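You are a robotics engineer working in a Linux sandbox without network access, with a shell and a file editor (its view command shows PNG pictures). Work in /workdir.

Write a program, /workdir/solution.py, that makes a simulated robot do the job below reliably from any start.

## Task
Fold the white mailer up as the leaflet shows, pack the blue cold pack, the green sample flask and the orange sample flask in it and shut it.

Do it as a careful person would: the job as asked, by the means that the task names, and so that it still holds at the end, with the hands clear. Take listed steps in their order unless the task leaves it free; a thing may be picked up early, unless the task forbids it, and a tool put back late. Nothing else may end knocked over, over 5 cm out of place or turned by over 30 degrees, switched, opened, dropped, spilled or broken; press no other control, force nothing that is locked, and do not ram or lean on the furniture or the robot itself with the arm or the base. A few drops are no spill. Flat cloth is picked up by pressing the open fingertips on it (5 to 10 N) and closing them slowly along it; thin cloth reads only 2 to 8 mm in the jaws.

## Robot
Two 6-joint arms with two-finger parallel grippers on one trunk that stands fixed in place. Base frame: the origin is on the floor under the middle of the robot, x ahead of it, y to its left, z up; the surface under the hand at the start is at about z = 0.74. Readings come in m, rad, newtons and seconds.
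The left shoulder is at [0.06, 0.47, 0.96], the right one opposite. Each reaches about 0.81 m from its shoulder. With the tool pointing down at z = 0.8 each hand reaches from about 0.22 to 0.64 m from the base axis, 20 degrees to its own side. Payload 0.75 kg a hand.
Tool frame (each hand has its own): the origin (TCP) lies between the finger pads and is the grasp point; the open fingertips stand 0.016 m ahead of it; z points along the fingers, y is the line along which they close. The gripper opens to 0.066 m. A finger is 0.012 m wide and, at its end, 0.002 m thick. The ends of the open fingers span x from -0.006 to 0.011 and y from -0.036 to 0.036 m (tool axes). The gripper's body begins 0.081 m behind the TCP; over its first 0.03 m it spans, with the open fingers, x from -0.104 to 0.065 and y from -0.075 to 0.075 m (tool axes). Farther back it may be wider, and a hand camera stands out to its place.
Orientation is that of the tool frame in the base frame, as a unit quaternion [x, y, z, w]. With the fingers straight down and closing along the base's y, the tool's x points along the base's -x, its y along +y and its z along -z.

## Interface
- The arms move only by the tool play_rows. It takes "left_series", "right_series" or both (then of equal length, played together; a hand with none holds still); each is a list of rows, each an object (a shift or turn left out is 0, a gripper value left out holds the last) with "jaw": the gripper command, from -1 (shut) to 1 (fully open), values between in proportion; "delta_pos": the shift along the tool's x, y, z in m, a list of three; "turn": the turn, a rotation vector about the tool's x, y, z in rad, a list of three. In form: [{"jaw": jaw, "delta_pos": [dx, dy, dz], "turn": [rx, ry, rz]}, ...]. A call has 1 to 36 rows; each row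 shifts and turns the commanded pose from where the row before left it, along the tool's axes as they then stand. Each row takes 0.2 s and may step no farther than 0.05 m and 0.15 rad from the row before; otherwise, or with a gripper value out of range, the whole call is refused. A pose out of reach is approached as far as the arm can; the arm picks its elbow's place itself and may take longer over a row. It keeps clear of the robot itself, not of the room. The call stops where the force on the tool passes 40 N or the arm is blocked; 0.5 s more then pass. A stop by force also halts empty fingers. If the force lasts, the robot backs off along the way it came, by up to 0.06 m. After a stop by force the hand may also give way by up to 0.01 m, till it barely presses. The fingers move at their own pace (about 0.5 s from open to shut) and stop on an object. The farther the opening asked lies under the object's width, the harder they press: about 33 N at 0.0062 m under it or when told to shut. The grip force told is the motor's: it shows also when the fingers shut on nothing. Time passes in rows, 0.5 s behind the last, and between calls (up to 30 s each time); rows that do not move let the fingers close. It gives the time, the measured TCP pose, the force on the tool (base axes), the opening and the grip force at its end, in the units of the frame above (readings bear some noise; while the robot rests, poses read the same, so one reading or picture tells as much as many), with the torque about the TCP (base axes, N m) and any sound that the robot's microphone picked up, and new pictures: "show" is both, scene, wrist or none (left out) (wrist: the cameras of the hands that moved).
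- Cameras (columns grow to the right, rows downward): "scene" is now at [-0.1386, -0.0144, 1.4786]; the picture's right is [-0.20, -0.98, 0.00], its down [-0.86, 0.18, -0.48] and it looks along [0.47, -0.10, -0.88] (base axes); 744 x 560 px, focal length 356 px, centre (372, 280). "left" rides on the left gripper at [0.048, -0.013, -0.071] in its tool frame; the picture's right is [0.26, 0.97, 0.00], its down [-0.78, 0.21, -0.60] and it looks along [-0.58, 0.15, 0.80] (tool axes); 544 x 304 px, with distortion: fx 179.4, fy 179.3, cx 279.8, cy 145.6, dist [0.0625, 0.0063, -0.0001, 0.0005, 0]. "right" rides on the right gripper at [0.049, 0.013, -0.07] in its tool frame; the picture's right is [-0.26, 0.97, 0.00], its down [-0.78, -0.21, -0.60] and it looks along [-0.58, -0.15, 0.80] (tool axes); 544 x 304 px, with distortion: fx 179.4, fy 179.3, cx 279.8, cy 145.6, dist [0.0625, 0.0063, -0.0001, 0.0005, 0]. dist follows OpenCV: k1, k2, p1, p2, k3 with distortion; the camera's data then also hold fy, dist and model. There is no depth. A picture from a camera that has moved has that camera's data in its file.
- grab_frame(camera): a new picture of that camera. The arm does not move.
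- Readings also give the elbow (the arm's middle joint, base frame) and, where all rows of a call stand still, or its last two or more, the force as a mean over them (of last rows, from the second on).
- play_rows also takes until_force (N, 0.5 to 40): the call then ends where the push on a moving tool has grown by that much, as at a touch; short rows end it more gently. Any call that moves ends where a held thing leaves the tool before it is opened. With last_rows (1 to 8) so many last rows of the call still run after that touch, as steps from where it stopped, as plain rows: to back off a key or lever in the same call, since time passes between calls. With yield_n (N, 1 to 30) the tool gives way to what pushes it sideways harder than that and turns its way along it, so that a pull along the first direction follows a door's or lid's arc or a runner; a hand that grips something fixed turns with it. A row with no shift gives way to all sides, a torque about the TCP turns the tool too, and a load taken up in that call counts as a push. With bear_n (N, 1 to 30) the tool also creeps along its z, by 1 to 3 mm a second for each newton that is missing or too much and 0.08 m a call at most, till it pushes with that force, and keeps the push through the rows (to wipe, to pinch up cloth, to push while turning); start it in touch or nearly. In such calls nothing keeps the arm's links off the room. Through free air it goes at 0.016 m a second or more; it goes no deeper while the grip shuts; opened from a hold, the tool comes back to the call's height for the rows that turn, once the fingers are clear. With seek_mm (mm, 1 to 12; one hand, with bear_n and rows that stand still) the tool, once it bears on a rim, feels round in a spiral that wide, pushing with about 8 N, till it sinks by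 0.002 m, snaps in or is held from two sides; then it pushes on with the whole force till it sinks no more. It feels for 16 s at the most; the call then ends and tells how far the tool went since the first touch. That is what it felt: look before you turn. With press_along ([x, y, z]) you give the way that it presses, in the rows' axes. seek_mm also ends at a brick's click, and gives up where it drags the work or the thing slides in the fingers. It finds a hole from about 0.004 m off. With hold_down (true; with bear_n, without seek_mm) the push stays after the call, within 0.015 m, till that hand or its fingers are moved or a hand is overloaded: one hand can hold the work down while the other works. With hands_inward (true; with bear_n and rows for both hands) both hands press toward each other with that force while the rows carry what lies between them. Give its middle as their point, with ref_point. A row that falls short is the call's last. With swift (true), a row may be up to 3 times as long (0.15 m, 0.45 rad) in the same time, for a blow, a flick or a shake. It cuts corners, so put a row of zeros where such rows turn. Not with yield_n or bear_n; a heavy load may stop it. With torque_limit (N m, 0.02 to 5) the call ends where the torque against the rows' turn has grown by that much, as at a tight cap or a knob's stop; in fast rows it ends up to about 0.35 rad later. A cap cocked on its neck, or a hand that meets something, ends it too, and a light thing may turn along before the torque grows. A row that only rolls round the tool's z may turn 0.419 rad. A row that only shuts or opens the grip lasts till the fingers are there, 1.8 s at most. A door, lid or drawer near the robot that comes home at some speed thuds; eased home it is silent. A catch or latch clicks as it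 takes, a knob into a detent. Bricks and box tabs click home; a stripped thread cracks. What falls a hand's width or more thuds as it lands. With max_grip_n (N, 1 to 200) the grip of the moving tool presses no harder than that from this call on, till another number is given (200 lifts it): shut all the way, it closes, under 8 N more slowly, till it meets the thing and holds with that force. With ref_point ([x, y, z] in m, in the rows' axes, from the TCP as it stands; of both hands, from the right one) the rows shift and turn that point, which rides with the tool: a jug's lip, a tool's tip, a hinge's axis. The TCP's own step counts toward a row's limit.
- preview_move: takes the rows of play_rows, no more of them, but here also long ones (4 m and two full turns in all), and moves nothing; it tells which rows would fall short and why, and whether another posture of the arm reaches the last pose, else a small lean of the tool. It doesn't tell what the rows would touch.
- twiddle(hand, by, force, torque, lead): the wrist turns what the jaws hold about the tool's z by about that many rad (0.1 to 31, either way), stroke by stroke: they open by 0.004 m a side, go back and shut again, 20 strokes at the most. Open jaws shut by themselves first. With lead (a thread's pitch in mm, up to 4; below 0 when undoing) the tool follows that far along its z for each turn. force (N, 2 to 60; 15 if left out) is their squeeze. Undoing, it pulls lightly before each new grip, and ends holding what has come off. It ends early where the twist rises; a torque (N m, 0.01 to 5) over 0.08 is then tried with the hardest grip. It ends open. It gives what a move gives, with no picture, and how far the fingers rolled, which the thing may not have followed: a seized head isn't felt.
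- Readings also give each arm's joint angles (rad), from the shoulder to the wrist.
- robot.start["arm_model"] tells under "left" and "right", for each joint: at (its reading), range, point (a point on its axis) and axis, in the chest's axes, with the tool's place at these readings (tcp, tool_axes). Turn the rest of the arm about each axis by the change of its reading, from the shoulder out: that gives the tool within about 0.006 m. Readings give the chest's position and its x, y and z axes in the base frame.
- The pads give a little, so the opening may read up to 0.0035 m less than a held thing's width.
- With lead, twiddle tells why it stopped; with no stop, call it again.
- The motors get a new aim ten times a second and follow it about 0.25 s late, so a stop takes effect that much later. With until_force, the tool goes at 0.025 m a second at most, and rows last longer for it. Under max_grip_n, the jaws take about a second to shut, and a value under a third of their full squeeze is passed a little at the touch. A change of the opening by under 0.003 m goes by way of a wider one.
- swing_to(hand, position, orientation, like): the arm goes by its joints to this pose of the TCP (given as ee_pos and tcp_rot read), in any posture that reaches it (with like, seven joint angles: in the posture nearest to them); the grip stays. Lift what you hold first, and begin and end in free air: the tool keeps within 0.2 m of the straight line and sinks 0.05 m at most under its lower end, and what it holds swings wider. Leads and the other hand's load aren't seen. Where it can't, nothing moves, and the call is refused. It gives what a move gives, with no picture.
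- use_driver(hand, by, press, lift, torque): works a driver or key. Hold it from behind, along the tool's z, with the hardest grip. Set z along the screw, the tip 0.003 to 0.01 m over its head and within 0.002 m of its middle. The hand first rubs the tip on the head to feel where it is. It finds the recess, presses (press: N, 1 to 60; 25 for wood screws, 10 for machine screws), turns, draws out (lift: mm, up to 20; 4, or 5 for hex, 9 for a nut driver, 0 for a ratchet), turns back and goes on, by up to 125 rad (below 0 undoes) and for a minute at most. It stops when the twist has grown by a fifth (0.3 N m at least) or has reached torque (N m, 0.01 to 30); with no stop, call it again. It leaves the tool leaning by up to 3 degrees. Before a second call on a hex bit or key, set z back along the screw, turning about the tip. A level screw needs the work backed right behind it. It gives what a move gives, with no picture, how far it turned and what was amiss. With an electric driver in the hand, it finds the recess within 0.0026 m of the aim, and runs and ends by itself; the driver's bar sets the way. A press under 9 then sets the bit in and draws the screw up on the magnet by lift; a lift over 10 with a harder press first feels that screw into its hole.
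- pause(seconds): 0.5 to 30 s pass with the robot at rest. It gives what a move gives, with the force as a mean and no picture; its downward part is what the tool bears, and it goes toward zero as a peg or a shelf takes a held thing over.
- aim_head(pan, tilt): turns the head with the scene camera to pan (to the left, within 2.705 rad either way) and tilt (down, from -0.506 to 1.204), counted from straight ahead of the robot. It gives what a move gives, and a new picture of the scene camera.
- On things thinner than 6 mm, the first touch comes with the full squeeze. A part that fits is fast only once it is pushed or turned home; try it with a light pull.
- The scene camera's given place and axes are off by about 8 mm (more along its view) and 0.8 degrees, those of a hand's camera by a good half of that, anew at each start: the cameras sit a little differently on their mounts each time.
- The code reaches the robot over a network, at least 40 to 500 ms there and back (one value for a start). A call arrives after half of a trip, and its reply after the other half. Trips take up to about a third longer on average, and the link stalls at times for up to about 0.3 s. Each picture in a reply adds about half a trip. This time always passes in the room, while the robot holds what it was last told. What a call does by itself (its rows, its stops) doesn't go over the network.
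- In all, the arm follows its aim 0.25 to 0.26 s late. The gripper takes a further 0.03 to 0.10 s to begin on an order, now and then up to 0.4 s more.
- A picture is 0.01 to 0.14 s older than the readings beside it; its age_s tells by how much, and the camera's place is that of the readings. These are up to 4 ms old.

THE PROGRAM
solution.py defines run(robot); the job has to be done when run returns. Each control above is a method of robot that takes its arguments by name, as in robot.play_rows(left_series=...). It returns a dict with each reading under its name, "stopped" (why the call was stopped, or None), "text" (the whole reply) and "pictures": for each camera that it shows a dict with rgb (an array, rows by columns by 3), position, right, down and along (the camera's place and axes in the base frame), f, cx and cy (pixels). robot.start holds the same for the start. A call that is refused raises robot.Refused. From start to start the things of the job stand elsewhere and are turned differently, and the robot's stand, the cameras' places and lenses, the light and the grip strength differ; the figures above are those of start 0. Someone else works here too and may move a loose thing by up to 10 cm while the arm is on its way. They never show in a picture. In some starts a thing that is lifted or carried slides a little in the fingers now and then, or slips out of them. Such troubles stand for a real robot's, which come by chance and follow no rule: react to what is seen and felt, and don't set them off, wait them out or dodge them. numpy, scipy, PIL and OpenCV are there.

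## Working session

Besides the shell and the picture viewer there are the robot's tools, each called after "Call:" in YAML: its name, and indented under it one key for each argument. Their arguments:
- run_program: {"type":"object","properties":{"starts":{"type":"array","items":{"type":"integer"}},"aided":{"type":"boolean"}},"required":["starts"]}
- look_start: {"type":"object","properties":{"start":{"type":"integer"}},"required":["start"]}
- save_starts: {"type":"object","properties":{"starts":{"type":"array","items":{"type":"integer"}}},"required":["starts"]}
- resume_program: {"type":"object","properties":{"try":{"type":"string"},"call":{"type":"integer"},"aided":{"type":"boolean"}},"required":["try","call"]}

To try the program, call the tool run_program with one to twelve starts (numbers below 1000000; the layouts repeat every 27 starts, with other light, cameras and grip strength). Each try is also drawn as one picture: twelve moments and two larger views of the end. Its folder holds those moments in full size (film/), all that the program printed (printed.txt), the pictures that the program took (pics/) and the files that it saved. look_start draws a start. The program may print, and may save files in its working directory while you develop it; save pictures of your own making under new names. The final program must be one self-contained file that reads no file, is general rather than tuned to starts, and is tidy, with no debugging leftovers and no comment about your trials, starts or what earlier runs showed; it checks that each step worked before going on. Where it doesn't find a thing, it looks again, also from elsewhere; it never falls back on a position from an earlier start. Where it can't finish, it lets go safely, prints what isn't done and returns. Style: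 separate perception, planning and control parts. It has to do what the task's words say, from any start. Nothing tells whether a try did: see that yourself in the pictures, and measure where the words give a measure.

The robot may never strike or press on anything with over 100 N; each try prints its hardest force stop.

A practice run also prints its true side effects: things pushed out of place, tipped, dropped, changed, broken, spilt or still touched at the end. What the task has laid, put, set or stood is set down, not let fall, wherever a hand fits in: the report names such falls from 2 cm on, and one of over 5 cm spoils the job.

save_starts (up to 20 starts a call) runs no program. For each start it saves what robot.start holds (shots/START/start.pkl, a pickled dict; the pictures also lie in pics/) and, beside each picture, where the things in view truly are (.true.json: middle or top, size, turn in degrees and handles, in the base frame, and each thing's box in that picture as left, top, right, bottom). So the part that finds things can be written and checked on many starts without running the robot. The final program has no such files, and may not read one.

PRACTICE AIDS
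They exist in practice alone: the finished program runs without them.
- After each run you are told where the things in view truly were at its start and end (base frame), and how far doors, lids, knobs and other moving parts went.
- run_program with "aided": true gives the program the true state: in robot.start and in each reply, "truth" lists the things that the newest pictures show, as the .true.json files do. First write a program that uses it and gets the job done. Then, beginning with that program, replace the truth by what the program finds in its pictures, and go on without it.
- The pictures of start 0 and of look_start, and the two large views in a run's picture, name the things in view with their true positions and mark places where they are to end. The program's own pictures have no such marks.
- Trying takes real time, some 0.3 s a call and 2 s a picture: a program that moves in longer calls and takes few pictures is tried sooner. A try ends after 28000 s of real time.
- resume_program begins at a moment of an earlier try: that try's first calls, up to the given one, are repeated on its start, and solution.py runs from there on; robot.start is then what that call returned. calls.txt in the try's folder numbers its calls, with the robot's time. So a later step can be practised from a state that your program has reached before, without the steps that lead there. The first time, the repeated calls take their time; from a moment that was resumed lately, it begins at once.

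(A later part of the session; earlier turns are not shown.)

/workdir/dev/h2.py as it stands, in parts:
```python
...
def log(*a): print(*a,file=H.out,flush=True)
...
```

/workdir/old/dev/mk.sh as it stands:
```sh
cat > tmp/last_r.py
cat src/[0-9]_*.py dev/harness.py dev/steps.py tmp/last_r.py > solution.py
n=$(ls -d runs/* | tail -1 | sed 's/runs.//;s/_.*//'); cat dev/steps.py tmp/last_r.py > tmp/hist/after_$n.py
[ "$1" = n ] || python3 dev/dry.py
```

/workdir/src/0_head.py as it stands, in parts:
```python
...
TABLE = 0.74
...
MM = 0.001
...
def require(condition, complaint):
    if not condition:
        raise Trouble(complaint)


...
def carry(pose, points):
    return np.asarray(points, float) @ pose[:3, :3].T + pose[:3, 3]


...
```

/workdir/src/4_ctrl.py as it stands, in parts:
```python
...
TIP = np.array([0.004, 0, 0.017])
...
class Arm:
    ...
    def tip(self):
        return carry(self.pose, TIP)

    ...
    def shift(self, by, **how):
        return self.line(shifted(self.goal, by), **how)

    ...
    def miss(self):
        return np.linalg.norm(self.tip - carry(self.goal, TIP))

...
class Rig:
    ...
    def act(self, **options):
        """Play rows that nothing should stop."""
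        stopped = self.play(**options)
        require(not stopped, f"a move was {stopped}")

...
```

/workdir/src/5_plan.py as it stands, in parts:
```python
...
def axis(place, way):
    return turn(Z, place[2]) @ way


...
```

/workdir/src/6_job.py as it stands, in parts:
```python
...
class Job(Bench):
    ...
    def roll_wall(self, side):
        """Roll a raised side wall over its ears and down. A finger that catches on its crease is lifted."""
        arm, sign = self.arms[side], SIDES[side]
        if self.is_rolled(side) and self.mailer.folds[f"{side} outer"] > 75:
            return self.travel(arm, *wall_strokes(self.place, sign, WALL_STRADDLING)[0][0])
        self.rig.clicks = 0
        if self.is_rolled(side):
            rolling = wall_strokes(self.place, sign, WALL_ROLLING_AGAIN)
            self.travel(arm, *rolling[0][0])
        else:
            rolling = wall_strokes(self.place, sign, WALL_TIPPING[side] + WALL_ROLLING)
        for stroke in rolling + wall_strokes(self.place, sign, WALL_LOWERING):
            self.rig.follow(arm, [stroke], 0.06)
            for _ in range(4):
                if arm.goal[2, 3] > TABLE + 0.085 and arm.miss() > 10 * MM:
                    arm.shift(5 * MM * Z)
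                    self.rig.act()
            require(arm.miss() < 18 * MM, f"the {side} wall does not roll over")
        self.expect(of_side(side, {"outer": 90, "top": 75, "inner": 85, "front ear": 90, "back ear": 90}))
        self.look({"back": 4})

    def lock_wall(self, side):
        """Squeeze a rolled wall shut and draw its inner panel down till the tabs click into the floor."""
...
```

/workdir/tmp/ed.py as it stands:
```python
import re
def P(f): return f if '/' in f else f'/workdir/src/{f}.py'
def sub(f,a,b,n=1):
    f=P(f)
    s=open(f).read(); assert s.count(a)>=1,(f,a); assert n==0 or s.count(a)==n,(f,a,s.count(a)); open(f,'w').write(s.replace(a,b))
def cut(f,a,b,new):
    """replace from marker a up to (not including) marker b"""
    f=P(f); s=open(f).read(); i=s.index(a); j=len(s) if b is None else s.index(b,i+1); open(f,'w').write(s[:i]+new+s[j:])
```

```bash
cd /workdir && cat src/5_plan.py
```

```text
# ----------------------------------------------------------------------------------------
# Planning
# ----------------------------------------------------------------------------------------

REST = {"left": hand_pose([0.32, 0.20, 0.96], -30), "right": hand_pose([0.36, -0.45, 0.95], 10)}

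# Poses from which the hands' cameras see the flat blank in widely different postures.
SURVEY_POSES = {
    "left": [hand_pose([0.33, -0.13, 0.86], 0, 40, -30), hand_pose([0.33, -0.02, 0.84], -20, 30, -100),
             hand_pose([0.38, 0.00, 0.87], -90), hand_pose([0.41, 0.03, 0.87], 180, 35, -20),
             hand_pose([0.50, -0.04, 0.85], 180, 30, -80)],
    "right": [hand_pose([0.42, -0.28, 0.85], -130, 35, 60), hand_pose([0.41, -0.38, 0.86], 20, 20, 80),
              hand_pose([0.32, -0.12, 0.86], 50, 10, -100), hand_pose([0.40, -0.36, 0.84], 110, 15, -60),
              hand_pose([0.50, -0.20, 0.86], 170, 5, 30)]}

# Poses from which the hands' cameras overlook the table.
LOOKOUTS = {"left": [hand_pose([0.36, 0.10, 0.95], -20), hand_pose([0.52, 0.08, 0.93], -90, 10, -40),
                     hand_pose([0.34, 0.05, 0.90], -140)],
            "right": [hand_pose([0.42, -0.50, 0.93], 10), hand_pose([0.54, -0.38, 0.93], 90, 10, 10),
                      hand_pose([0.32, -0.45, 0.90], 130)]}

# Where the mailer has to lie for each part of the work to be within the hands' reach.
BACK_PLACE = (0.303, -0.213, -6)
FRONT_PLACE = (0.362, -0.18, 0)
LEFT_WALL_PLACE = (0.305, -0.125, 0)
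RIGHT_EARS_PLACE = (0.345, -0.07, 18)
RIGHT_WALL_PLACE = (0.345, -0.06, 3)
PACKING_PLACE = (0.34, -0.28, 0)
LID_PLACE = (0.36, -0.08, 0)

# Where each item is out of the folding's way, and where the right hand can pick it up.
PARKING = {COLD_PACK: (0.415, 0.115), GREEN_FLASK: (0.52, 0.05), ORANGE_FLASK: (0.465, -0.47)}
PICKING = {COLD_PACK: (0.38, -0.02), GREEN_FLASK: (0.38, -0.02), ORANGE_FLASK: (0.47, -0.42)}

# Where the box stands while an item goes in, and the item's v and the height of its underside there.
BERTHS = {COLD_PACK: (PACKING_PLACE, -24, 3), GREEN_FLASK: (PACKING_PLACE, 31, 3), ORANGE_FLASK: (LID_PLACE, -23, 20)}


def spot(place, u, v, w):
    """A point given in mm in the mailer's frame."""
    return carry(on_table(place), np.array([u, v, w]) * MM)


def axis(place, way):
    return turn(Z, place[2]) @ way


def over(place, u, v, w, heading=0, lean=0, toward=0, point=TIP):
    """A hand's pose, with its point and its bearings given in the mailer's frame."""
    return hand_pose(spot(place, u, v, w), place[2] + heading, lean, place[2] + toward, point)


def on_panel(mailer, panel, position, fingers, jaws, point=TIP):
    """A hand's pose, with its point (mm) and the ways of its fingers and jaws given as in the flat blank."""
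    z = unit(fingers)
    y = unit(jaws - z * (jaws @ z))
    rotation = np.stack([np.cross(y, z), y, z], 1)
    return mailer.pose(panel) @ frame(np.array(position) * MM - rotation @ point, rotation)


def moved(place, to):
    """The motion that takes the mailer from one place to another."""
    return on_table(to) @ inverse(on_table(place))


def tipped(place, u, degrees):
    """The motion that tips the mailer about a line across it; its far end rises if degrees are negative."""
    return about(spot(place, u, 0, 0), axis(place, Y), degrees)


def leaning(shoulder, position, heading, more=(0, 0)):
    """A hand's pose with its fingertips at a position, leaning as its reach and the robot's plate demand, and more."""
    away = (position - shoulder)[:2]
    lean = np.interp(np.linalg.norm(away), (0.55, 0.60, 0.64, 0.67, 0.70, 0.725), (0, 10, 20, 30, 40, 48)) * unit(away)
    lean += np.subtract(more, (np.interp(position[0], (0.2, 0.3), (35, 0)), 0))
    return hand_pose(position, heading, np.linalg.norm(lean), bearing(lean))


# From how far back a hand looks at an item before it grasps it or draws it along.
GRASP_SPYING, DRAG_SPYING = 0.06, 0.1
DRAG_JAW = 28


def on_item(shoulder, position, heading, dodge=(0, 0)):
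    """Slightly open fingers with the lower tip on top of an item."""
    pose = leaning(shoulder, np.r_[position, TABLE + 18 * MM], heading, dodge)
    return shifted(pose, abs(pose[2, 1]) * DRAG_JAW * MM / 2 * Z)


def spying(pose, back):
    """A pose drawn back so that the hand's camera sees all around the spot where the fingertips were."""
    return shifted(pose, pose[:3, :3] @ [0.03, 0, -back])


# Where fingertips press to draw the mailer along: u, v, the jaws' opening and the hand's heading.
ON_FLAT_BLANK = {"right": (15, -20, OPEN, 90), "left": (30, 205, SHUT, 0)}
ON_RIGHT_END = {"right": (-10, -200, SHUT, 170)}
ON_BOTH_ENDS = {**ON_RIGHT_END, "left": (-15, 130, SHUT, 0)}


def pressing(shoulder, place, w, u, v, jaw, heading):
    """Shut fingers may lean as they press on the mailer; open ones stand upright, so that both touch."""
    position, heading = spot(place, u, v, w), place[2] + heading
    return leaning(shoulder, position, heading) if jaw == SHUT else hand_pose(position, heading)


# The blank's left end serves as a handle until the front wall stands.

HANDLE_FOLDS = {"left outer": 7, "left top": 14, "left inner": 35}


def bent_end(place, fold):
    return Mailer(place, {"left top": fold / 2, "left inner": fold / 2})


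def at_left_end(place, fold, beyond, w):
    """The outer fingertip against the edge of the blank's left end, which it bends up by friction."""
    point = bent_end(place, fold).point(0, 248.5 + beyond, 0, "left inner") + w * MM * Z
    return hand_pose(point, place[2], 10, place[2] - 90, fingertip(1))


def under_left_end(place, v, w, lean):
    return over(place, 0, v, w, 0, lean, -90, fingertip(1))


def handle_grip(place, fold=50):
    return hand_pose(bent_end(place, fold).point(0, 223, 1.5, "left inner"), place[2], 90 - fold, place[2] - 90)


def under_lid(place, fold, aside=0):
    """Shut fingers that sweep the back wall up from under the lid, with the hand beyond the right wing."""
    holds = [(15, 225, -50, -12, 1), (22, 226, -48, -12, 12), (32, 226, -46, -5, 24), (45, 226, -44, 10, 24),
             (60, 220, -42, 22, 24), (85, 192, -34, 38, 22), (105, 140, -24, 55, 22)]
    radius, v, slant, inward = blend(fold, holds)
    cos, sin = cos_sin(inward)
    mailer = Mailer(place, {"back": fold})
    jaws = mailer.pose("back")[:3, :3].T @ axis(place, -X)
    return on_panel(mailer, "back", (59 + radius, v - aside, -6), np.r_[-sin, cos * cos_sin(slant)], jaws)


def lid_sweep(place, first, last, strokes=3):
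    return [[(under_lid(place, fold), SHUT) for fold in between(start, end, 18 // strokes)]
            for start, end in itertools.pairwise(np.linspace(first, last, strokes + 1))]


def on_floor(place, w):
    """Both open fingertips of the left hand on the floor, with the hand clear of the rising back wall."""
    return over(place, -15, 52, w, -74, 38, -74, TIP - 4 * MM * X)


def on_back_wall(place, fold):
    """Shut fingers that bend the back wall past upright, so that it stays up."""
    point = Mailer(place, {"back": fold}).point(125, -15, -2, "back")
    return hand_pose(point, place[2] + 90, np.interp(fold, (110, 142), (45, 17)), place[2] + 180)


def front_grip(place, fold, tip=0, lean=0):
    """A pinch on the front wall, with the mailer tipped back by tip."""
    pinch = on_panel(Mailer(place, {"front": fold}), "front", (-101, -58, 1.5), np.r_[cos_sin(lean), 0], -Z)
    return tipped(place, 59, tip) @ pinch


def sprung_front_grip(place, fold):
    """The pinch on the upright front wall, set down to where that spot is when the wall has sprung back."""
    cos, sin = cos_sin(fold)
    return shifted(front_grip(place, 92, lean=20), axis(place, 42 * MM * np.array([-cos, 0, sin - 1])))


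def way_to_front(place):
    """Open jaws pass behind the robot's plate and around the front wall of the tipped mailer."""
    grip = front_grip(place, 30, 25)
    lower = carry(grip, fingertip(1))
    v = carry(inverse(on_table(place)), lower)[1] / MM
    return [shifted(grip, spot(place, u, v, w) - lower) for u, w in ((-135, 130), (-125, 68), (-100, 62))] + [grip]


# An ear is pushed in by shut fingers. A stroke gives its wall (-1 front, 1 back), the ear's folds at the
# halts and on the way back, the way out as v and w, and then, by the ear's fold, the fingertips' height
# and the hand's heading, lean and toward as for the left side.
FRONT_EAR = (-1, (-35, 90, 158), (122, 83), (60, 40), [(60, 28, -90, 32, -90), (140, 28, -90, 38, -90)])
EAR_STROKES = {
    "left": [FRONT_EAR,
             (1, (-55, 20, 98), (62,), (60, 40), [(0, 27, -95, 49, -96), (50, 27, -95, 49, -90)]),
             (1, (25, 100, 152), (120,), (10, 65), [(55, 42, -158, 34, -42), (100, 30, -158, 34, -42)])],
    "right": [(1, (-50, 20, 100, 160), (124, 85), (60, 40),
               [(-50, 29, -95, 53, -97), (20, 29, -94, 54, -96), (55, 29, -89, 54, -93),
                (100, 37, -82, 54, -90), (130, 37, -62, 52, -72), (158, 37, -48, 54, -63)]),
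              FRONT_EAR]}


def ear_stroke(place, sign, wall, halts, way_back, way_out, holds):
    """The pose from which to begin pushing an ear in, and the strokes that do it and come back out."""
    def at(fold, radius=43, aside=(0, 0)):
        w, heading, lean, toward = blend(fold, holds)
        cos, sin = cos_sin(fold)
        u, v = 59 - radius * sin + 5 * cos, 90 + radius * cos + 5 * sin
        return over(place, wall * u, sign * (v + aside[0]), w + aside[1], sign * heading, lean, sign * toward)

    strokes = [[at(halts[0])]]
    strokes += [[at(fold) for fold in between(a, b, (b - a) // 14 + 1)] for a, b in zip(halts, halts[1:])]
    strokes.append([at(fold, 48) for fold in way_back] + [at(way_back[-1], 48, way_out)])
    return at(halts[0], aside=(60, 40)), [[(pose, SHUT) for pose in stroke] for stroke in strokes]


# A side wall is raised and rolled over by the fingertip that ends up inside the box. A step gives that
# fingertip's v and w, the hand's lean inward, the jaws' opening and the hand's heading as for the right side.
WALL_APPROACH = [[(275, 130, 44, 0, 90)], [(275, 15, 48, 0, 90)], [(228, 15, 48, 0, 90)]]
WALL_RAISING = [[(215, 36, 46, 0, 90)], [(185, 52, 44, 0, 95)], [(160, 54, 42, 0, 100)],
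                [(141, 55, 40, 0, 110)], [(123, 67, 36, 0, 130)]]
WALL_RAISED = {"left": [[(127, 95, 32, 0, 155)]], "right": [[(106, 74, 32, 0, 145)]]}
WALL_TIPPING = {"left": [[(108, 94, 25, 0, 165), (94, 91, 22, 30, 170)], [(80, 89, 20, 34, 175)]],
                "right": [[(108, 100, 25, 0, 165), (94, 99, 22, 30, 170)], [(80, 97, 20, 34, 175)]]}
WALL_ROLLING = [[(73, 81, 18, 32, 180)], [(75, 69, 12, 25, 180)], [(74, 55, 4, 23, 180)]]
WALL_ROLLING_AGAIN = [[(104, 125, 30, 66, 150)], [(104, 76, 30, 66, 150)], [(50, 78, 30, 66, 160)],
                      [(50, 62, 20, 54, 172)], [(58, 46, 8, 40, 180)]]
WALL_LOWERING = [[(66, 36, 0, 31, 180)], [(60, 18, 0, 38, 180)]]
WALL_STRADDLING = [[(64, 110, -3, 46, 180)]]
WALL_SEATING = [[(64, 16, -3, 46, 180)]]


def wall_strokes(place, sign, strokes):
    return [[(over(place, -10, sign * v, w, -sign * heading, lean, -sign * 90, fingertip(sign, jaw)), jaw)
             for v, w, lean, jaw, heading in stroke] for stroke in strokes]


def back_righting(place, further):
    """One finger draws the back wall upright, and so many mm further, while the other keeps the left wall up."""
    strokes = [[(30, 152, 92, 45, 0), (100, 152, 100, 48, 66)], [(100, 110, 112, 50, 66)],
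               [(62 - further, 110, 112, 50, 66)], [(53 - further, 110, 112, 50, 66)],
               [(68, 112, 112, 50, 66), (68, 156, 98, 45, 66)], [(-4, 156, 92, 42, 0)]]
    return [[(over(place, u, v, w, -90, lean, -90, fingertip(1, jaw)), jaw) for u, v, w, lean, jaw in stroke]
            for stroke in strokes] + wall_strokes(place, 1, [[(128, 86, 30, 0, 155)]])


def wall_grip(place, sign, w=48):
    """A grip from above on a finished side wall."""
    return over(place, -12, sign * 89.5, w, 180)


def on_left_wall(place, w):
    """Both open fingertips on top of the left wall, with the hand clear of the lid's swing."""
    return over(place, -5, 90, w, 90, 35, -90, TIP - 4 * MM * X)


# A wing is swept round by one finger and creased between both. A step gives that fingertip's way
# ahead of the lid and its v, and the jaws' opening.
WING_SWEEP = [[(-30, 185, 0), (-30, 130, 0)], [(0, 130, 0), (24, 121, 10)], [(39, 107, 40), (45, 88, 66)],
              [(43, 66, 66), (35, 48, 66)]]
WING_CREASE = [[(24, 44, 46), (12, 44, 22), (1.5, 44, 0)], [(1.5, 44, 0)] * 3]
WING_RELEASE = [[(22, 44, 44), (40, 55, 66), (45, 90, 66), (45, 150, 66)]]


def beside_lid(mailer, sign, ahead, v, jaw, height=50, lean=56):
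    cos, sin = cos_sin(lean)
    return on_panel(mailer, "lid", (134 + height, sign * v, 1.5 + ahead), (-cos, -sign * sin, 0), -sign * Z,
                    fingertip(-sign, jaw))


def lid_grip(mailer, side):
    """A pinch on the upright lid. The left one passes above the left wing, which is folded first."""
    v, height, lean = {"left": (42, 102, 43), "right": (70, 60, 45)}[side]
    return beside_lid(mailer, SIDES[side], 1.5, v, SHUT, height, lean)


def wing_strokes(mailer, sign, strokes):
    return [[(beside_lid(mailer, sign, *step), step[2]) for step in stroke] for stroke in strokes]


def flap_grip(mailer, fold, radius=33):
    cos, sin = cos_sin(10)
    return on_panel(mailer.with_folds({"flap": fold}), "flap", (249 + radius, -25, 1.5), (-cos, sin, 0), Z)


def tucking(mailer):
    """Strokes in which one finger keeps the flap bent as the other swings the lid down, and then shuts it."""
    def tilted(tilt, flap=0):
        return mailer.with_folds({"back": 87, "lid": tilt + 3, "flap": flap})

    def on_lid(tilt, radius, off):
        return tilted(tilt).point(134 + radius, -30, 1.5 - off, "lid")

    def on_flap(tilt, flap, radius):
        return tilted(tilt, flap).point(249 + radius, -30, -0.5, "flap")

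    def jaws(lean):
        return axis(mailer.place, np.insert(cos_sin(lean), 1, 0)) * OPENING

    def span(front, rear):
        way = axis(-mailer.place, rear - front)
        pose = hand_pose((front + rear) / 2, mailer.place[2] + 90, bearing(way[::2]), mailer.place[2])
        return [(pose, np.linalg.norm(way) / MM)]

    now = mailer.folds["back"] + mailer.folds["lid"] - 90
    leading = [span(on_flap(tilt, flap, 50), on_flap(tilt, flap, 50) + jaws(lean))
               for tilt, flap, lean in ((now, mailer.folds["flap"], 0), (12, 68, -5), (28, 78, -8)) if tilt >= now]
    bending = [span(on_flap(tilt, flap, 48), on_lid(tilt, radius, 1))
               for tilt, flap, radius in ((40, 90, 83), (46, 106, 82), (56, 108, 82), (68, 108, 82)) if tilt >= now]
    letting, *shutting = [span(on_lid(tilt, radius, 2) - jaws(lean), on_lid(tilt, radius, 2))
                          for tilt, radius, lean in ((70, 84, 25), (80, 92, -8), (90, 92, -8))]
    return leading + bending + [letting], shutting


def surface(parts):
    """Points all over convex parts."""
    shares = np.linspace(0.2, 0.8, 4)[:, None, None]
    pairs = np.array([pair for part in parts for pair in itertools.combinations(part, 2)])
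    return np.vstack([*parts, *(shares * pairs[:, 0] + (1 - shares) * pairs[:, 1])])


class Space:
    """The room that is left to one hand among the table, the robot, the mailer and the other hand."""

    WANTED, AMPLE = 0.025, 0.04

    def __init__(self, arm, other, mailer, jaw):
        load = [block((-46, 54), (-28, 28), (-6, 14))] if arm.holds in ITEMS else []
        self.arm, self.mailer, self.body = arm, mailer, surface(hand_parts(np.eye(4), jaw) + load)
        self.other = spatial.cKDTree(surface(other.parts()))
        corners = {panel: mailer.corners(panel) for panel in PANELS} if mailer else {}
        self.bounds = {panel: (at.min(0) - self.AMPLE, at.max(0) + self.AMPLE) for panel, at in corners.items()}

    def room(self, pose):
        """How far the hand at a pose is from the mailer, the robot's plate and the other arm, if not amply."""
        points = carry(pose, self.body)
        least, most = points.min(0), points.max(0)
        rooms = [self.AMPLE, np.maximum(points[:, 0] - PLATE[-1, 0], points[:, 2] - PLATE[-1, 2]).min(),
                 self.other.query(points[::5], distance_upper_bound=0.06)[0].min() - 0.015]
        rooms += [self.mailer.distance(panel, points).min() for panel, (low, high) in self.bounds.items()
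                  if (least < high).all() and (most > low).all()]
        return min(rooms)

    def _rooms(self, pose):
        """The room beside the hand, and that beyond an item's height under it."""
        return np.array([self.room(pose), carry(pose, self.body)[:, 2].min() - TABLE - 0.01])

    def _lack(self, start, end, ends, too_much=np.inf):
        """By how much the room falls short on a swing. It need only grow with the way from the route's ends."""
        worst, path = 0, np.linspace(start, end, int(abs(end - start).max() / 0.05) + 3)
        for q in itertools.chain(path[2::3], path[1::3], path[::3]):
            pose = self.arm.chain.true_pose(q)
            wanted = np.min([rooms - 4 * MM + 0.1 * np.linalg.norm(pose[:3, 3] - at) for at, rooms in ends], 0)
            worst = max(worst, *(np.minimum(wanted, self.WANTED) - self._rooms(pose)))
            if worst >= too_much:
                break
        return worst

    def route(self, pose):
        """The joint angles by way of which the hand swings to a pose: the shortest way with room enough."""
        chain, side = self.arm.chain, SIDES[self.arm.hand] * Y
        start, end = self.arm.goal_q, chain.posture(pose)
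        require(end is not None, f"the {self.arm.hand} hand cannot reach {pose[:3, 3].round(3)}")

        def ways_out(q):
            here = chain.true_pose(q)
            shifts = (-0.07 * here[:3, 2], 0.07 * Z, 0.09 * side + 0.03 * Z, 0.03 * Z - 0.05 * X, 0.15 * Z,
                      0.12 * Z - 0.08 * X, 0.16 * side + 0.12 * Z)
            tries = [chain.joints(shifted(here, by), q) for by in shifts]
            return [q] + [out for out, miss in tries if miss < MM and out[4] > 0.2]

        def length(way):
            return np.linalg.norm(np.diff(way, axis=0) * [1, 1, 0.7, 0.3, 0.4, 0.2], axis=1).sum()

        ends = [(at[:3, 3], self._rooms(at)) for at in (self.arm.goal, pose)]
        middles = [[], [chain.posture(REST[self.arm.hand])], [chain.posture(shifted(REST[self.arm.hand], 0.09 * Z))]]
        ways = [[start, out, *middle, back, end] for out, middle, back
                in itertools.product(ways_out(start), middles, ways_out(end))]
        ways.sort(key=length)
        for allowed in np.array([1, 6, 12, 18, 24, np.inf]) * MM:
            clear = {}
            for way in ways:
                legs = {(id(a), id(b)): (a, b) for a, b in zip(way, way[1:]) if a is not b}
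                for key, leg in legs.items():
                    if key not in clear and all(clear.get(other, True) for other in legs):
                        clear[key] = self._lack(*leg, ends, allowed) < allowed
                if all(clear.get(key) for key in legs):
                    return [b for _, b in legs.values()]

    def grasp(self, place):
        """The heading with which the hand best comes down over an item, or None if it cannot."""
        def merit(heading):
            poses = [hand_pose([*place[:2], TABLE + w * MM], heading) for w in (5, 50, 100)]
            if any(self.arm.chain.posture(pose) is None for pose in poses) or min(map(self.room, poses)) < 0.015:
                return -np.inf
            return -abs(wrap(heading - 130))

        heading = max((place[2], place[2] + 180), key=merit)
        return heading if np.isfinite(merit(heading)) and place[0] > PLATE[-1, 0] + 0.1 else None

    def drag(self, start, end, clutter):
        """The poses in which two fingertips on an item begin and end drawing it toward end, or None."""
        for share in (1, 0.7, 0.4):
            ways = []
            for dodge in (0, 15, 30):
                for toward in range(0, 360 if dodge else 1, 45):
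                    ways += self._drags(start, start + share * (end - start), dodge * cos_sin(toward), clutter)
                if any(merit > 0.02 for merit, _ in ways):
                    break
            if ways:
                return max(ways, key=lambda way: way[0])[1]
        return None

    def _drags(self, start, end, dodge, clutter):
        """The ways within reach to draw an item, with their merits, if the hand at first leans aside by dodge."""
        chain = self.arm.chain
        for twist in (0, 45, -45, 90, -90, 135, -135):
            heading = bearing(start - chain.shoulder[:2]) + twist
            first, last = on_item(chain.shoulder, start, heading, dodge), on_item(chain.shoulder, end, heading)
            steep = first[2, 2] < -0.78 or not dodge.any()
            if steep and all(chain.posture(pose) is not None for pose in (first, last, spying(first, DRAG_SPYING))):
                rooms = [self.room(shifted(pose, lift * Z)) for pose in (first, last) for lift in (0, 0.04)]
                room = min(0.03, *rooms, *(0.02 + clutter.distance(carry(pose, self.body)) for pose in (first, last)))
                yield room - (abs(twist) / 20 + np.linalg.norm(dodge) / 5 + 10 * abs(first[2, 1])) * MM, (first, last)


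def in_the_way(item, place, mailer):
    """Whether an item lies where the blank or a hand has to pass during the folding."""
    points = surface(item.bodies(place))
    blanks = [Mailer(passing) for passing in np.linspace(mailer.place, BACK_PLACE, 3)]
    if min(blank.distance(panel, points).min() for blank in blanks for panel in PANELS) < 0.02:
        return True
    lanes = [(FRONT_PLACE, (-65, 0), (65, 255)), (FRONT_PLACE, (-70, 250), (22, 320)),
             (BACK_PLACE, (235, -260), (315, 0))]
    for origin, low, high in lanes:
        local = carry(inverse(on_table(origin)), points)[:, :2] / MM
        if ((local > low) & (local < high)).all(1).any():
            return True
    return False
```

```bash
cd /workdir && awk '/step 5/,/step 6/' runs/124_start2033/log.txt | cut -c1-200 | sed -n 20,140p
```

```text
L #157 t268 fold_left_wall>raise_left_wall>check_ears (356 -181 -2.6) err (6 -2 -2.1) LFe=81/78 LBe=75/nan B=79/80 Li=3/20 mis 0.001 | RBe=-28 Lt=0
 #158 fold_left_wall>raise_left_wall L8 [-11 273 16] e[-1 -2 1] F[-6 3 6] w0.1 R8 [-72 -63 39] e[0 -4 -3] F[7 3 1] w2.1 
 #159 fold_left_wall>raise_left_wall L3 [-6 233 16] e[4 5 1] F[-6 9 4] w0.1 
 #160 fold_left_wall>raise_left_wall L2 [-7 219 35] e[3 4 -1] F[-2 3 -5] w0.1 
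 #161 fold_left_wall>raise_left_wall L3 [-7 189 52] e[3 4 0] F[-4 7 -2] w0.1 
 #162 fold_left_wall>raise_left_wall L2 [-7 164 53] e[3 4 -1] F[-6 11 3] w0.1 
 #163 fold_left_wall>raise_left_wall L2 [-1 148 58] e[9 7 3] F[-7 14 7] w0.1 
 #164 fold_left_wall>raise_left_wall L3 [1 127 71] e[11 4 4] F[-6 13 7] w0.1 
 #165 fold_left_wall>raise_left_wall L4 [-7 131 87] e[3 4 -8] F[1 2 -7] w0.1 
 #166 fold_left_wall>raise_left_wall R3 [-68 -65 38] e[-4 -6 -5] F[-8 -2 8] w2.2 
L #167 t281 fold_left_wall>raise_left_wall (350 -185 -3.3) err (2 -1 -1.1) Lo=63/64 Lt=5/2 Li=22/22 mis 0.0 | LFe=88 LBe=83 RBe=-30
 #168 raise_left_wall>slide_by_front L8 [-56 189 95] e[5 2 0] F[5 -7 -3] w0.1 R8 [-99 -9 39] e[2 -7 -4] F[-3 -8 8] w2.2 
L #169 t284 fold_left_wall>raise_left_wall>slide_by_front (311 -127 0.0) err (3 -1 -0.4) mis 0.0 | LFe=88 LBe=83 RBe=-28
 #170 raise_left_wall>draw_back_upright L12 [67 153 99] e[0 1 -1] F[-7 6 4] w65.9 
 #171 raise_left_wall>draw_back_upright L3 [69 112 112] e[2 2 0] F[-6 9 2] w65.8 
 #172 raise_left_wall>draw_back_upright L3 [36 111 112] e[7 1 0] F[9 -8 -3] w65.8 
 #173 raise_left_wall>draw_back_upright L1 [28 112 112] e[8 2 0] F[8 -7 -5] w65.8 
 #174 raise_left_wall>draw_back_upright L4 [35 154 98] e[0 -2 0] F[6 -8 -7] w65.9 
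 #175 raise_left_wall>draw_back_upright L3 [-3 156 92] e[1 0 0] F[6 -7 -6] w0.1 
 #176 raise_left_wall>draw_back_upright L9 [-8 130 85] e[2 2 -1] F[-6 10 2] w0.1 
L #177 t297 fold_left_wall>raise_left_wall>draw_back_upright (311 -126 0.4) err (2 -1 -0.6) B=89/90 Lo=65/68 mis 0.0 | LFe=88 LBe=88 RBe=-28
 #178 fold_left_wall R3 [-64 -61 39] e[2 -6 -4] F[6 2 0] w2.1 
 #179 fold_left_wall>roll_wall L3 [-8 109 87] e[5 1 2] F[-4 12 3] w30.1 
 #180 fold_left_wall>roll_wall L2 [-5 100 83] e[6 4 0] F[-6 15 4] w33.3 
 #181 fold_left_wall>roll_wall L1 [-1 88 79] e[9 0 3] F[-1 6 4] w32.6 
 #182 fold_left_wall>roll_wall L1 [-2 82 79] e[8 -5 13] F[-4 10 8] w26.3 
 #183 fold_left_wall>roll_wall L2 [-2 79 77] e[8 -6 23] F[-5 12 17] w24.8 
T #183 TROUBLE fold_left_wall>roll_wall: the left wall does not roll over
 #184 stand_clear>let_go L5 [-2 88 130] e[1 3 -7] F[-1 1 -4] w49.5 
 #185 rest>travel L21 [13 326 222] e[1 0 2] F[7 -8 2] w65.3 
L #186 t313  (309 -127 -0.2) err (2 -0 -0.5) F=84/85 B=87/89 Lo=45/47 Lt=10/nan Li=22/nan LFe=81/82 LBe=75/85 mis 0.028 0.028 | RBe=-28
 #187 fold_left_wall R3 [-61 -62 39] e[-1 -1 0] F[-7 -3 17] w2.4 
  route raise_left_wall>travel left legs 2 lack 0 ends [40, 27] 0.1s
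 #188 raise_left_wall>travel L15 [-10 184 52] e[0 -1 0] F[-4 6 4] w0.3 
 #189 fold_left_wall>raise_left_wall L3 [-10 185 51] e[0 0 -1] F[-1 3 0] w0.3 R3 [-68 -62 38] e[-1 -1 0] F[3 4 4] w2.1 
 #190 fold_left_wall>raise_left_wall L2 [-9 160 54] e[1 0 0] F[-5 7 4] w0.3 
 #191 fold_left_wall>raise_left_wall L2 [-6 141 58] e[4 0 3] F[-5 11 6] w0.3 
 #192 fold_left_wall>raise_left_wall L3 [-4 125 68] e[6 2 1] F[-5 9 3] w0.3 
 #193 fold_left_wall>raise_left_wall L4 [-8 130 91] e[2 3 -4] F[0 1 -6] w0.3 
 #194 fold_left_wall>raise_left_wall R3 [-60 -63 39] e[0 -2 0] F[-6 -5 18] w1.9 
L #195 t328 fold_left_wall>raise_left_wall (307 -126 1.3) err (3 -0 -0.7) Lo=60/61 Lt=9/23 Li=41/24 mis 0.0 | F=91 LFe=88 LBe=85 RBe=-28
 #196 raise_left_wall>draw_back_upright L13 [67 154 99] e[0 2 -1] F[-8 6 3] w65.9 
 #197 raise_left_wall>draw_back_upright L3 [68 112 111] e[1 2 -1] F[-8 9 2] w65.9 
 #198 raise_left_wall>draw_back_upright L3 [32 110 112] e[3 0 0] F[8 -8 -4] w65.9 
 #199 raise_left_wall>draw_back_upright L1 [25 111 112] e[5 1 0] F[8 -8 -2] w65.9 
 #200 raise_left_wall>draw_back_upright L4 [36 155 97] e[1 -1 -1] F[6 -8 -6] w65.9 
 #201 raise_left_wall>draw_back_upright L3 [-2 156 91] e[2 0 -1] F[6 -7 -5] w0.0 
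 #202 raise_left_wall>draw_back_upright L9 [-7 131 87] e[3 3 1] F[-4 10 4] w0.0 
L #203 t341 fold_left_wall>raise_left_wall>draw_back_upright (307 -126 1.4) err (2 -0 -0.9) B=90/92 Lo=61/58 mis 0.0 | F=91 LFe=88 LBe=88 RBe=-28 Lt=29 Li=28
 #204 fold_left_wall R3 [-63 -61 39] e[0 0 0] F[4 6 4] w1.9 
 #205 fold_left_wall>roll_wall L3 [-8 109 87] e[5 1 2] F[-3 7 3] w30.3 
 #206 fold_left_wall>roll_wall L2 [-6 98 84] e[5 2 1] F[-4 10 3] w34.1 
 #207 fold_left_wall>roll_wall L1 [-5 88 79] e[5 0 3] F[-4 11 3] w32.1 
 #208 fold_left_wall>roll_wall L1 [-5 81 79] e[5 -6 13] F[-3 8 9] w26.0 
 #209 fold_left_wall>roll_wall L2 [-5 81 77] e[5 -4 23] F[-7 18 19] w24.2 
T #209 TROUBLE fold_left_wall>roll_wall: the left wall does not roll over
 #210 stand_clear>let_go L4 [-4 88 130] e[2 1 -6] F[1 -1 -6] w49.2 
  route rest>travel left legs 2 lack 0 ends [8, 40] 0.2s
 #211 rest>travel L24 [22 324 221] e[1 -2 1] F[7 -8 1] w66.0 
L #212 t357  (307 -127 1.8) err (2 -0 -0.5) F=84/86 B=90/90 Lo=49/49 Lt=24/nan Li=27/nan LFe=81/83 LBe=75/87 mis 0.0 | RBe=-28
 #213 fold_left_wall R3 [-60 -62 38] e[0 -1 -1] F[-7 -5 18] w2.1 
  route raise_left_wall>travel left legs 2 lack 0 ends [40, 34] 0.1s
 #214 raise_left_wall>travel L15 [-9 184 54] e[1 -1 2] F[2 0 4] w0.0 
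 #215 fold_left_wall>raise_left_wall L3 [-9 185 53] e[1 0 1] F[0 1 3] w0.0 R3 [-67 -62 38] e[0 -1 0] F[4 5 0] w2.1 
 #216 fold_left_wall>raise_left_wall L2 [-9 161 54] e[1 1 0] F[-5 7 4] w0.0 
 #217 fold_left_wall>raise_left_wall L2 [-7 142 56] e[3 1 1] F[-5 12 8] w0.0 
 #218 fold_left_wall>raise_left_wall L3 [-6 125 67] e[4 2 0] F[-3 9 3] w0.0 
 #219 fold_left_wall>raise_left_wall L4 [-9 129 91] e[1 2 -4] F[1 -1 -5] w0.0 
 #220 fold_left_wall>raise_left_wall R3 [-60 -63 38] e[0 -2 -1] F[-6 -6 19] w2.2 
L #221 t372 fold_left_wall>raise_left_wall (307 -128 2.0) err (4 -0 -1.0) Lo=65/59 Lt=6/26 Li=34/24 mis 0.0 | F=91 LFe=88 LBe=86 RBe=-28
 #222 raise_left_wall>draw_back_upright L13 [65 154 97] e[-2 2 -3] F[-6 5 4] w66.0 
 #223 raise_left_wall>draw_back_upright L3 [67 111 109] e[0 1 -3] F[-7 8 4] w66.0 
 #224 raise_left_wall>draw_back_upright L3 [32 110 110] e[3 0 -2] F[7 -8 -3] w66.0 
 #225 raise_left_wall>draw_back_upright L1 [24 111 110] e[4 1 -2] F[8 -7 -4] w66.0 
 #226 raise_left_wall>draw_back_upright L4 [36 155 98] e[1 -1 0] F[5 -8 -5] w66.0 
 #227 raise_left_wall>draw_back_upright L3 [-1 156 92] e[3 0 0] F[6 -6 -5] w0.0 
 #228 raise_left_wall>draw_back_upright L9 [-6 131 86] e[4 3 0] F[-5 10 3] w0.0 
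L #229 t386 fold_left_wall>raise_left_wall>draw_back_upright (307 -127 2.0) err (3 0 -1.0) B=91/92 Lo=68/56 mis 0.001 | F=91 LFe=88 LBe=88 RBe=-28 Lt=34 Li=29
 #230 fold_left_wall R3 [-64 -62 38] e[-1 -2 0] F[5 5 1] w2.0 
 #231 fold_left_wall>roll_wall L3 [-7 110 87] e[6 2 2] F[-5 10 3] w30.1 
 #232 fold_left_wall>roll_wall L2 [-6 98 84] e[5 2 1] F[-5 11 2] w34.0 
 #233 fold_left_wall>roll_wall L1 [-4 89 78] e[6 1 2] F[-4 11 3] w32.1 
 #234 fold_left_wall>roll_wall L1 [-5 85 73] e[5 -2 7] F[-4 11 6] w26.4 
 #235 fold_left_wall>roll_wall L2 [-6 84 55] e[4 -1 1] F[-3 7 4] w23.6 
 #236 fold_left_wall>roll_wall L2 [-8 80 37] e[2 -2 1] F[-6 15 3] w31.4 
 #237 fold_left_wall>roll_wall L2 [-7 77 18] e[3 -2 0] F[-7 16 3] w37.8 
L #238 t397 fold_left_wall>roll_wall (307 -129 2.2) err (3 -1 -1.0) B=90/91 mis 0.0 | RBe=-28 Lt=97 Li=58
 #239 fold_left_wall>lock_wall L1 [-8 86 17] e[2 -1 0] F[-7 18 3] w46.0 
 #240 fold_left_wall>lock_wall L4 [-11 84 17] e[-1 -3 0] F[3 -7 2] w28.3 
 #241 fold_left_wall>lock_wall L7 [-9 89 28] e[1 2 -11] F[10 -21 -8] w16.4 
 #242 fold_left_wall>lock_wall L9 [-7 87 20] e[3 0 3] F[-3 6 8] w14.9 
 #243 fold_left_wall>lock_wall L7 [-8 90 26] e[2 3 -13] F[3 -7 -10] w8.7 
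 #244 fold_left_wall>lock_wall L9 [-7 88 19] e[3 1 2] F[-1 5 7] w9.6 
 #245 fold_left_wall>lock_wall L5 [-9 89 31] e[1 2 -8] F[0 2 -5] w18.3 
 #246 fold_left_wall>lock_wall L12 [-7 87 30] e[3 0 13] F[-3 9 16] w9.4  !! heard: click, click
 #247 fold_left_wall>lock_wall L5 [-9 86 100] e[1 -1 -7] F[0 1 -6] w45.2 
L #248 t420 fold_left_wall>lock_wall>check_wall (307 -132 1.6) err (3 -0 -1.0) Lo=90/90 Lt=89/80 Li=90/99 mis 0.0 | RBe=-28
 #249 fold_left_wall>lock_wall L3 [-3 87 83] e[2 -2 -3] F[2 -5 2] w0.3 
 #250 fold_left_wall>lock_wall L1 [-4 90 82] e[1 1 -4] F[8 -20 -2] w0.3 
 #251 fold_left_wall>lock_wall L1 [-4 89 86] e[1 0 0] F[11 -19 -2] w0.3 
 #252 fold_left_wall>lock_wall L2 [-5 88 83] e[0 -1 6] F[2 -2 4] w0.3 
 #253 fold_left_wall>lock_wall L1 [-7 89 78] e[-2 0 1] F[5 -7 14] w0.3 
 #254 fold_left_wall>lock_wall L1 [-7 89 77] e[-2 0 0] F[0 3 19] w0.3 
 #255 fold_left_wall>lock_wall L1 [-7 89 77] e[-2 0 0] F[9 -15 26] w0.3 
 #256 fold_left_wall>lock_wall L6 [-5 84 91] e[0 -2 5] F[1 0 3] w0.3 
 #257 fold_left_wall>lock_wall L1 [-6 85 88] e[-1 -1 2] F[2 -4 4] w0.3 
 #258 fold_left_wall>lock_wall L1 [-6 88 84] e[-1 2 -2] F[-9 18 0] w0.3 
 #259 fold_left_wall>lock_wall L1 [-4 86 85] e[1 0 -1] F[-2 5 0] w0.3 
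 #260 fold_left_wall>lock_wall L2 [-5 86 77] e[0 0 0] F[2 -6 3] w0.3 
 #261 fold_left_wall>lock_wall L1 [-6 86 75] e[-1 0 -2] F[-4 9 13] w0.3 
 #262 fold_left_wall>lock_wall L1 [-6 86 75] e[-1 0 -2] F[7 -13 23] w0.3 
 #263 fold_left_wall>lock_wall L6 [-4 85 89] e[1 1 3] F[2 -2 4] w0.3 
 #264 fold_left_wall>lock_wall L1 [-5 85 84] e[0 1 -2] F[-8 18 0] w0.3 
 #265 fold_left_wall>lock_wall L1 [-4 82 90] e[1 -2 4] F[-5 14 0] w0.3 
 #266 fold_left_wall>lock_wall L1 [-5 83 83] e[0 -1 -3] F[8 -16 -1] w0.3 
 #267 fold_left_wall>lock_wall L1 [-7 84 85] e[-2 0 -1] F[-3 5 -4] w0.3 
 #268 fold_left_wall>lock_wall L2 [-7 84 76] e[-2 0 -1] F[-3 7 2] w0.3 
 #269 fold_left_wall>lock_wall L1 [-10 84 68] e[-5 0 -9] F[-4 11 8] w0.3 
 #270 fold_left_wall>lock_wall L1 [-11 83 66] e[-6 -1 -11] F[6 -14 17] w0.3 
 #271 fold_left_wall>lock_wall L1 [-11 83 65] e[-6 -1 -12] F[2 -4 21] w0.3 
 #272 fold_left_wall>lock_wall L4 [-7 83 102] e[-2 -1 -5] F[-1 2 -5] w0.3 
```

```bash
cd /workdir && for d in runs/124_start203[4-9] runs/124_start204*; do echo $d; grep 'fold_left_wall>roll_wall' $d/log.txt | grep -v '^L' | cut -c30-100 | head -5; done
```

```text
runs/124_start2034
l L3 [-10 109 86] e[3 1 1] F[-4 11 2] w30.0 
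l L2 [-8 101 84] e[3 5 1] F[-7 16 3] w33.3 
l L1 [-5 92 79] e[5 4 3] F[-6 15 5] w31.6 
l L1 [-5 86 73] e[5 -1 7] F[-6 13 5] w25.3 
l L2 [-6 83 60] e[4 -2 6] F[-6 12 4] w22.6 
runs/124_start2035
l L3 [-11 109 86] e[2 1 1] F[-6 10 3] w30.0 
l L2 [-8 100 83] e[3 4 0] F[-7 15 4] w33.2 
l L1 [-5 89 79] e[5 1 3] F[-5 12 6] w32.2 
l L1 [-5 84 72] e[5 -3 6] F[-4 11 5] w25.0 
l L2 [-7 84 58] e[3 -1 4] F[-4 11 3] w26.4 
runs/124_start2036
l L3 [-9 110 86] e[4 2 1] F[-5 10 3] w30.0 
l L2 [-6 101 83] e[5 5 0] F[-6 15 4] w33.2 
l L1 [-3 94 79] e[7 6 3] F[-7 15 5] w31.3 
l L1 [-3 88 73] e[7 1 7] F[-4 12 6] w25.4 
l L2 [-6 84 61] e[4 -1 7] F[-5 11 5] w24.0 
runs/124_start2037
l L3 [-10 110 87] e[3 2 2] F[-5 10 3] w30.1 
l L2 [-8 100 84] e[3 4 1] F[-6 13 4] w33.5 
l L1 [-4 89 80] e[6 1 4] F[-2 6 6] w31.6 
l L1 [-4 84 75] e[6 -3 9] F[-3 8 6] w25.0 
l L2 [-6 83 60] e[4 -2 6] F[-4 11 5] w23.3 
runs/124_start2038
l L3 [-9 108 87] e[4 0 2] F[-4 10 2] w30.2 
l L2 [-6 100 83] e[5 4 0] F[-5 13 4] w33.3 
l L1 [-4 91 79] e[6 3 3] F[-6 15 6] w31.3 
l L1 [-4 86 74] e[6 -1 8] F[-3 10 7] w25.9 
l L2 [-6 83 61] e[4 -2 7] F[-4 10 5] w23.3 
runs/124_start2039
l L3 [-10 109 85] e[3 1 0] F[-6 11 3] w30.1 
l L2 [-8 100 83] e[3 4 0] F[-6 14 4] w33.8 
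l L1 [-5 92 79] e[5 4 3] F[-6 14 6] w31.7 
l L1 [-5 86 75] e[5 -1 9] F[-3 11 7] w24.7 
l L2 [-11 81 59] e[-1 -4 5] F[-6 12 5] w23.1 
runs/124_start2040
l L3 [-9 109 88] e[4 1 3] F[-3 6 3] w29.9 
l L2 [-6 100 84] e[5 4 1] F[-6 14 4] w33.2 
l L1 [-3 90 80] e[7 2 4] F[-5 12 5] w31.5 
l L1 [-3 85 74] e[7 -2 8] F[-4 10 6] w25.2 
l L2 [-4 84 59] e[6 -1 5] F[-4 12 3] w23.0 
runs/124_start2042
l L3 [-10 109 86] e[3 1 1] F[-6 10 3] w30.1 
l L2 [-7 101 83] e[4 5 0] F[-7 15 4] w33.5 
l L1 [-4 93 80] e[6 5 4] F[-6 14 5] w31.3 
l L1 [-4 88 74] e[6 1 8] F[-4 12 6] w25.3 
l L2 [-6 85 60] e[4 0 6] F[-6 12 4] w22.9 
runs/124_start2043
l L3 [-10 109 87] e[3 1 2] F[-6 10 2] w30.1 
l L2 [-8 100 84] e[3 4 1] F[-6 15 4] w33.3 
l L1 [-6 93 79] e[4 5 3] F[-8 15 5] w31.5 
l L1 [-6 88 72] e[4 1 6] F[-6 12 6] w25.2 
l L2 [-7 84 60] e[3 -1 6] F[-6 13 6] w21.0 
runs/124_start2044
l L3 [-11 108 88] e[2 0 3] F[-5 10 3] w29.9 
l L2 [-8 100 84] e[3 4 1] F[-5 14 4] w33.6 
l L1 [-5 91 79] e[5 3 3] F[-5 12 5] w31.5 
l L1 [-5 86 74] e[5 -1 8] F[-3 9 6] w24.5 
l L2 [-7 85 58] e[3 0 4] F[-2 7 3] w26.4 
runs/124_start2045
l L3 [-9 109 87] e[4 1 2] F[-5 10 2] w29.8 
l L2 [-7 101 83] e[4 5 0] F[-6 16 3] w33.5 
l L1 [-4 91 79] e[6 3 3] F[-5 12 5] w31.7 
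l L1 [-5 86 73] e[5 -1 7] F[-4 12 5] w24.6 
l L2 [-5 85 58] e[5 0 4] F[-5 14 4] w23.1 
```

```bash
cd /workdir && cat > tmp/rs.py <<'E'
import glob,re,collections,numpy as np
D=collections.defaultdict(list)
for f in sorted(glob.glob('runs/12[1-9]_*/log.txt')+glob.glob('runs/11[6-9]_*/log.txt')):
    k={}; prev=None
    for l in open(f):
        m=re.match(r' #(\d+) fold_(left|right)_wall>roll_wall [LR]\d+ \[(.*?)\] e\[(.*?)\] F\[(.*?)\] w([\d.]+)',l)
        if m:
            s=m[2]
            if prev!=int(m[1])-1: k[s]=0
            prev=int(m[1]); k[s]+=1
            p=np.array(m[3].split(),float); e=np.array(m[4].split(),float)
            D[(s,int(round((p-e)[2]/3)*3))].append((e[1],e[2],f[5:18]))
for key in sorted(D):
    v=D[key]; ez=np.array([a[1] for a in v]); ev=np.array([a[0] for a in v])
    print(key,len(v),'ez',np.percentile(ez,[0,50,90,100]),'ev',np.percentile(ev,[0,10,50,90,100]),[ (a[2],a[1]) for a in v if a[1]>9])
E
python3 tmp/rs.py
```

```text
('left', 18) 70 ez [-1.  2.  4.  7.] ev [-6. -3. -2. -1.  0.] []
('left', 36) 70 ez [0.  3.  4.1 5. ] ev [-5. -4. -3. -1.  0.] []
('left', 42) 4 ez [0.  0.5 2.4 3. ] ev [-2.  -2.  -1.5 -1.  -1. ] []
('left', 54) 72 ez [-1.  5.  7. 23.] ev [-6.  -3.9 -2.   0.   1. ] [('124_start2033', np.float64(23.0)), ('124_start2033', np.float64(23.0))]
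('left', 63) 8 ez [-2.  0.  2.  2.] ev [-3.  -1.6  0.5  2.3  3. ] []
('left', 66) 68 ez [ 5.   7.   8.3 13. ] ev [-6. -3. -1.  0.  1.] [('123_start2023', np.float64(10.0)), ('124_start2033', np.float64(13.0)), ('124_start2033', np.float64(13.0))]
('left', 75) 68 ez [1. 3. 4. 5.] ev [0.  1.  3.  4.3 6. ] []
('left', 84) 136 ez [-2.  1.  2.  4.] ev [0. 1. 3. 5. 6.] []
('left', 111) 4 ez [-2.  -0.5  0.7  1. ] ev [-1.  -0.7  0.   1.4  2. ] []
('right', 18) 61 ez [-5. -2.  0.  1.] ev [-4. -3. -1.  0.  1.] []
('right', 36) 61 ez [-3. -2.  0.  1.] ev [-4. -2. -1.  0.  2.] []
('right', 54) 61 ez [-2.  1.  3.  4.] ev [-1.  0.  2.  3.  4.] []
('right', 66) 61 ez [2. 4. 5. 6.] ev [-1. -1.  0.  1.  1.] []
('right', 75) 61 ez [-2.  0.  1.  2.] ev [-5. -5. -3. -2. -1.] []
('right', 90) 61 ez [-6. -4. -2. -1.] ev [-10.  -9.  -7.  -6.  -5.] []
('right', 93) 61 ez [-6. -3. -2. -1.] ev [-6. -4. -3. -2. -2.] []
('right', 96) 6 ez [-7.  -5.5 -4.5 -4. ] ev [-9.  -8.5 -8.  -7.5 -7. ] []
('right', 102) 3 ez [-7. -6. -6. -6.] ev [-7.  -7.  -7.  -6.2 -6. ] []
```

```bash
cd /workdir && cat > tmp/e1.py <<'E'
import sys; sys.path.insert(0,'tmp')
from ed import *
sub('6_job','''                    arm.shift(5 * MM * Z)
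                    self.rig.act()
            require(arm.miss() < 18''','''                    arm.shift(5 * MM * Z)
                    self.rig.act()
            if arm.tip[2] > max(carry(arm.goal, TIP)[2] + 11 * MM, TABLE + 70 * MM):
                # The outer finger has come down on top of the wall: it steps off outward.
                arm.shift(15 * MM * Z).shift(axis(self.place, 7 * MM * sign * Y), rows=2).shift(-15 * MM * Z, rows=2)
                self.rig.act()
            require(arm.miss() < 18''')
E
python3 tmp/e1.py && sh dev/mk.sh "" && cat dev/mk.sh && grep -n "steps off" -B8 -A5 src/6_job.py
```

```text
# usage: sh dev/mk.sh "args of dev()"   |  sh dev/mk.sh final
cd /workdir
if [ "$1" = final ]; then cat src/[0-9]*_*.py > solution.py; else
cat src/[0-9]*_*.py dev/h2.py > solution.py; printf "def run(robot): dev(robot,$1)\n" >> solution.py; fi
n=$(ls -d runs/* | tail -1 | sed 's/runs.//;s/_.*//'); cp solution.py tmp/hist/sol_after_$n.py; python3 -m py_compile solution.py
521-            rolling = wall_strokes(self.place, sign, WALL_TIPPING[side] + WALL_ROLLING)
522-        for stroke in rolling + wall_strokes(self.place, sign, WALL_LOWERING):
523-            self.rig.follow(arm, [stroke], 0.06)
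524-            for _ in range(4):
525-                if arm.goal[2, 3] > TABLE + 0.085 and arm.miss() > 10 * MM:
526-                    arm.shift(5 * MM * Z)
527-                    self.rig.act()
528-            if arm.tip[2] > max(carry(arm.goal, TIP)[2] + 11 * MM, TABLE + 70 * MM):
529:                # The outer finger has come down on top of the wall: it steps off outward.
530-                arm.shift(15 * MM * Z).shift(axis(self.place, 7 * MM * sign * Y), rows=2).shift(-15 * MM * Z, rows=2)
531-                self.rig.act()
532-            require(arm.miss() < 18 * MM, f"the {side} wall does not roll over")
533-        self.expect(of_side(side, {"outer": 90, "top": 75, "inner": 85, "front ear": 90, "back ear": 90}))
534-        self.look({"back": 4})
```

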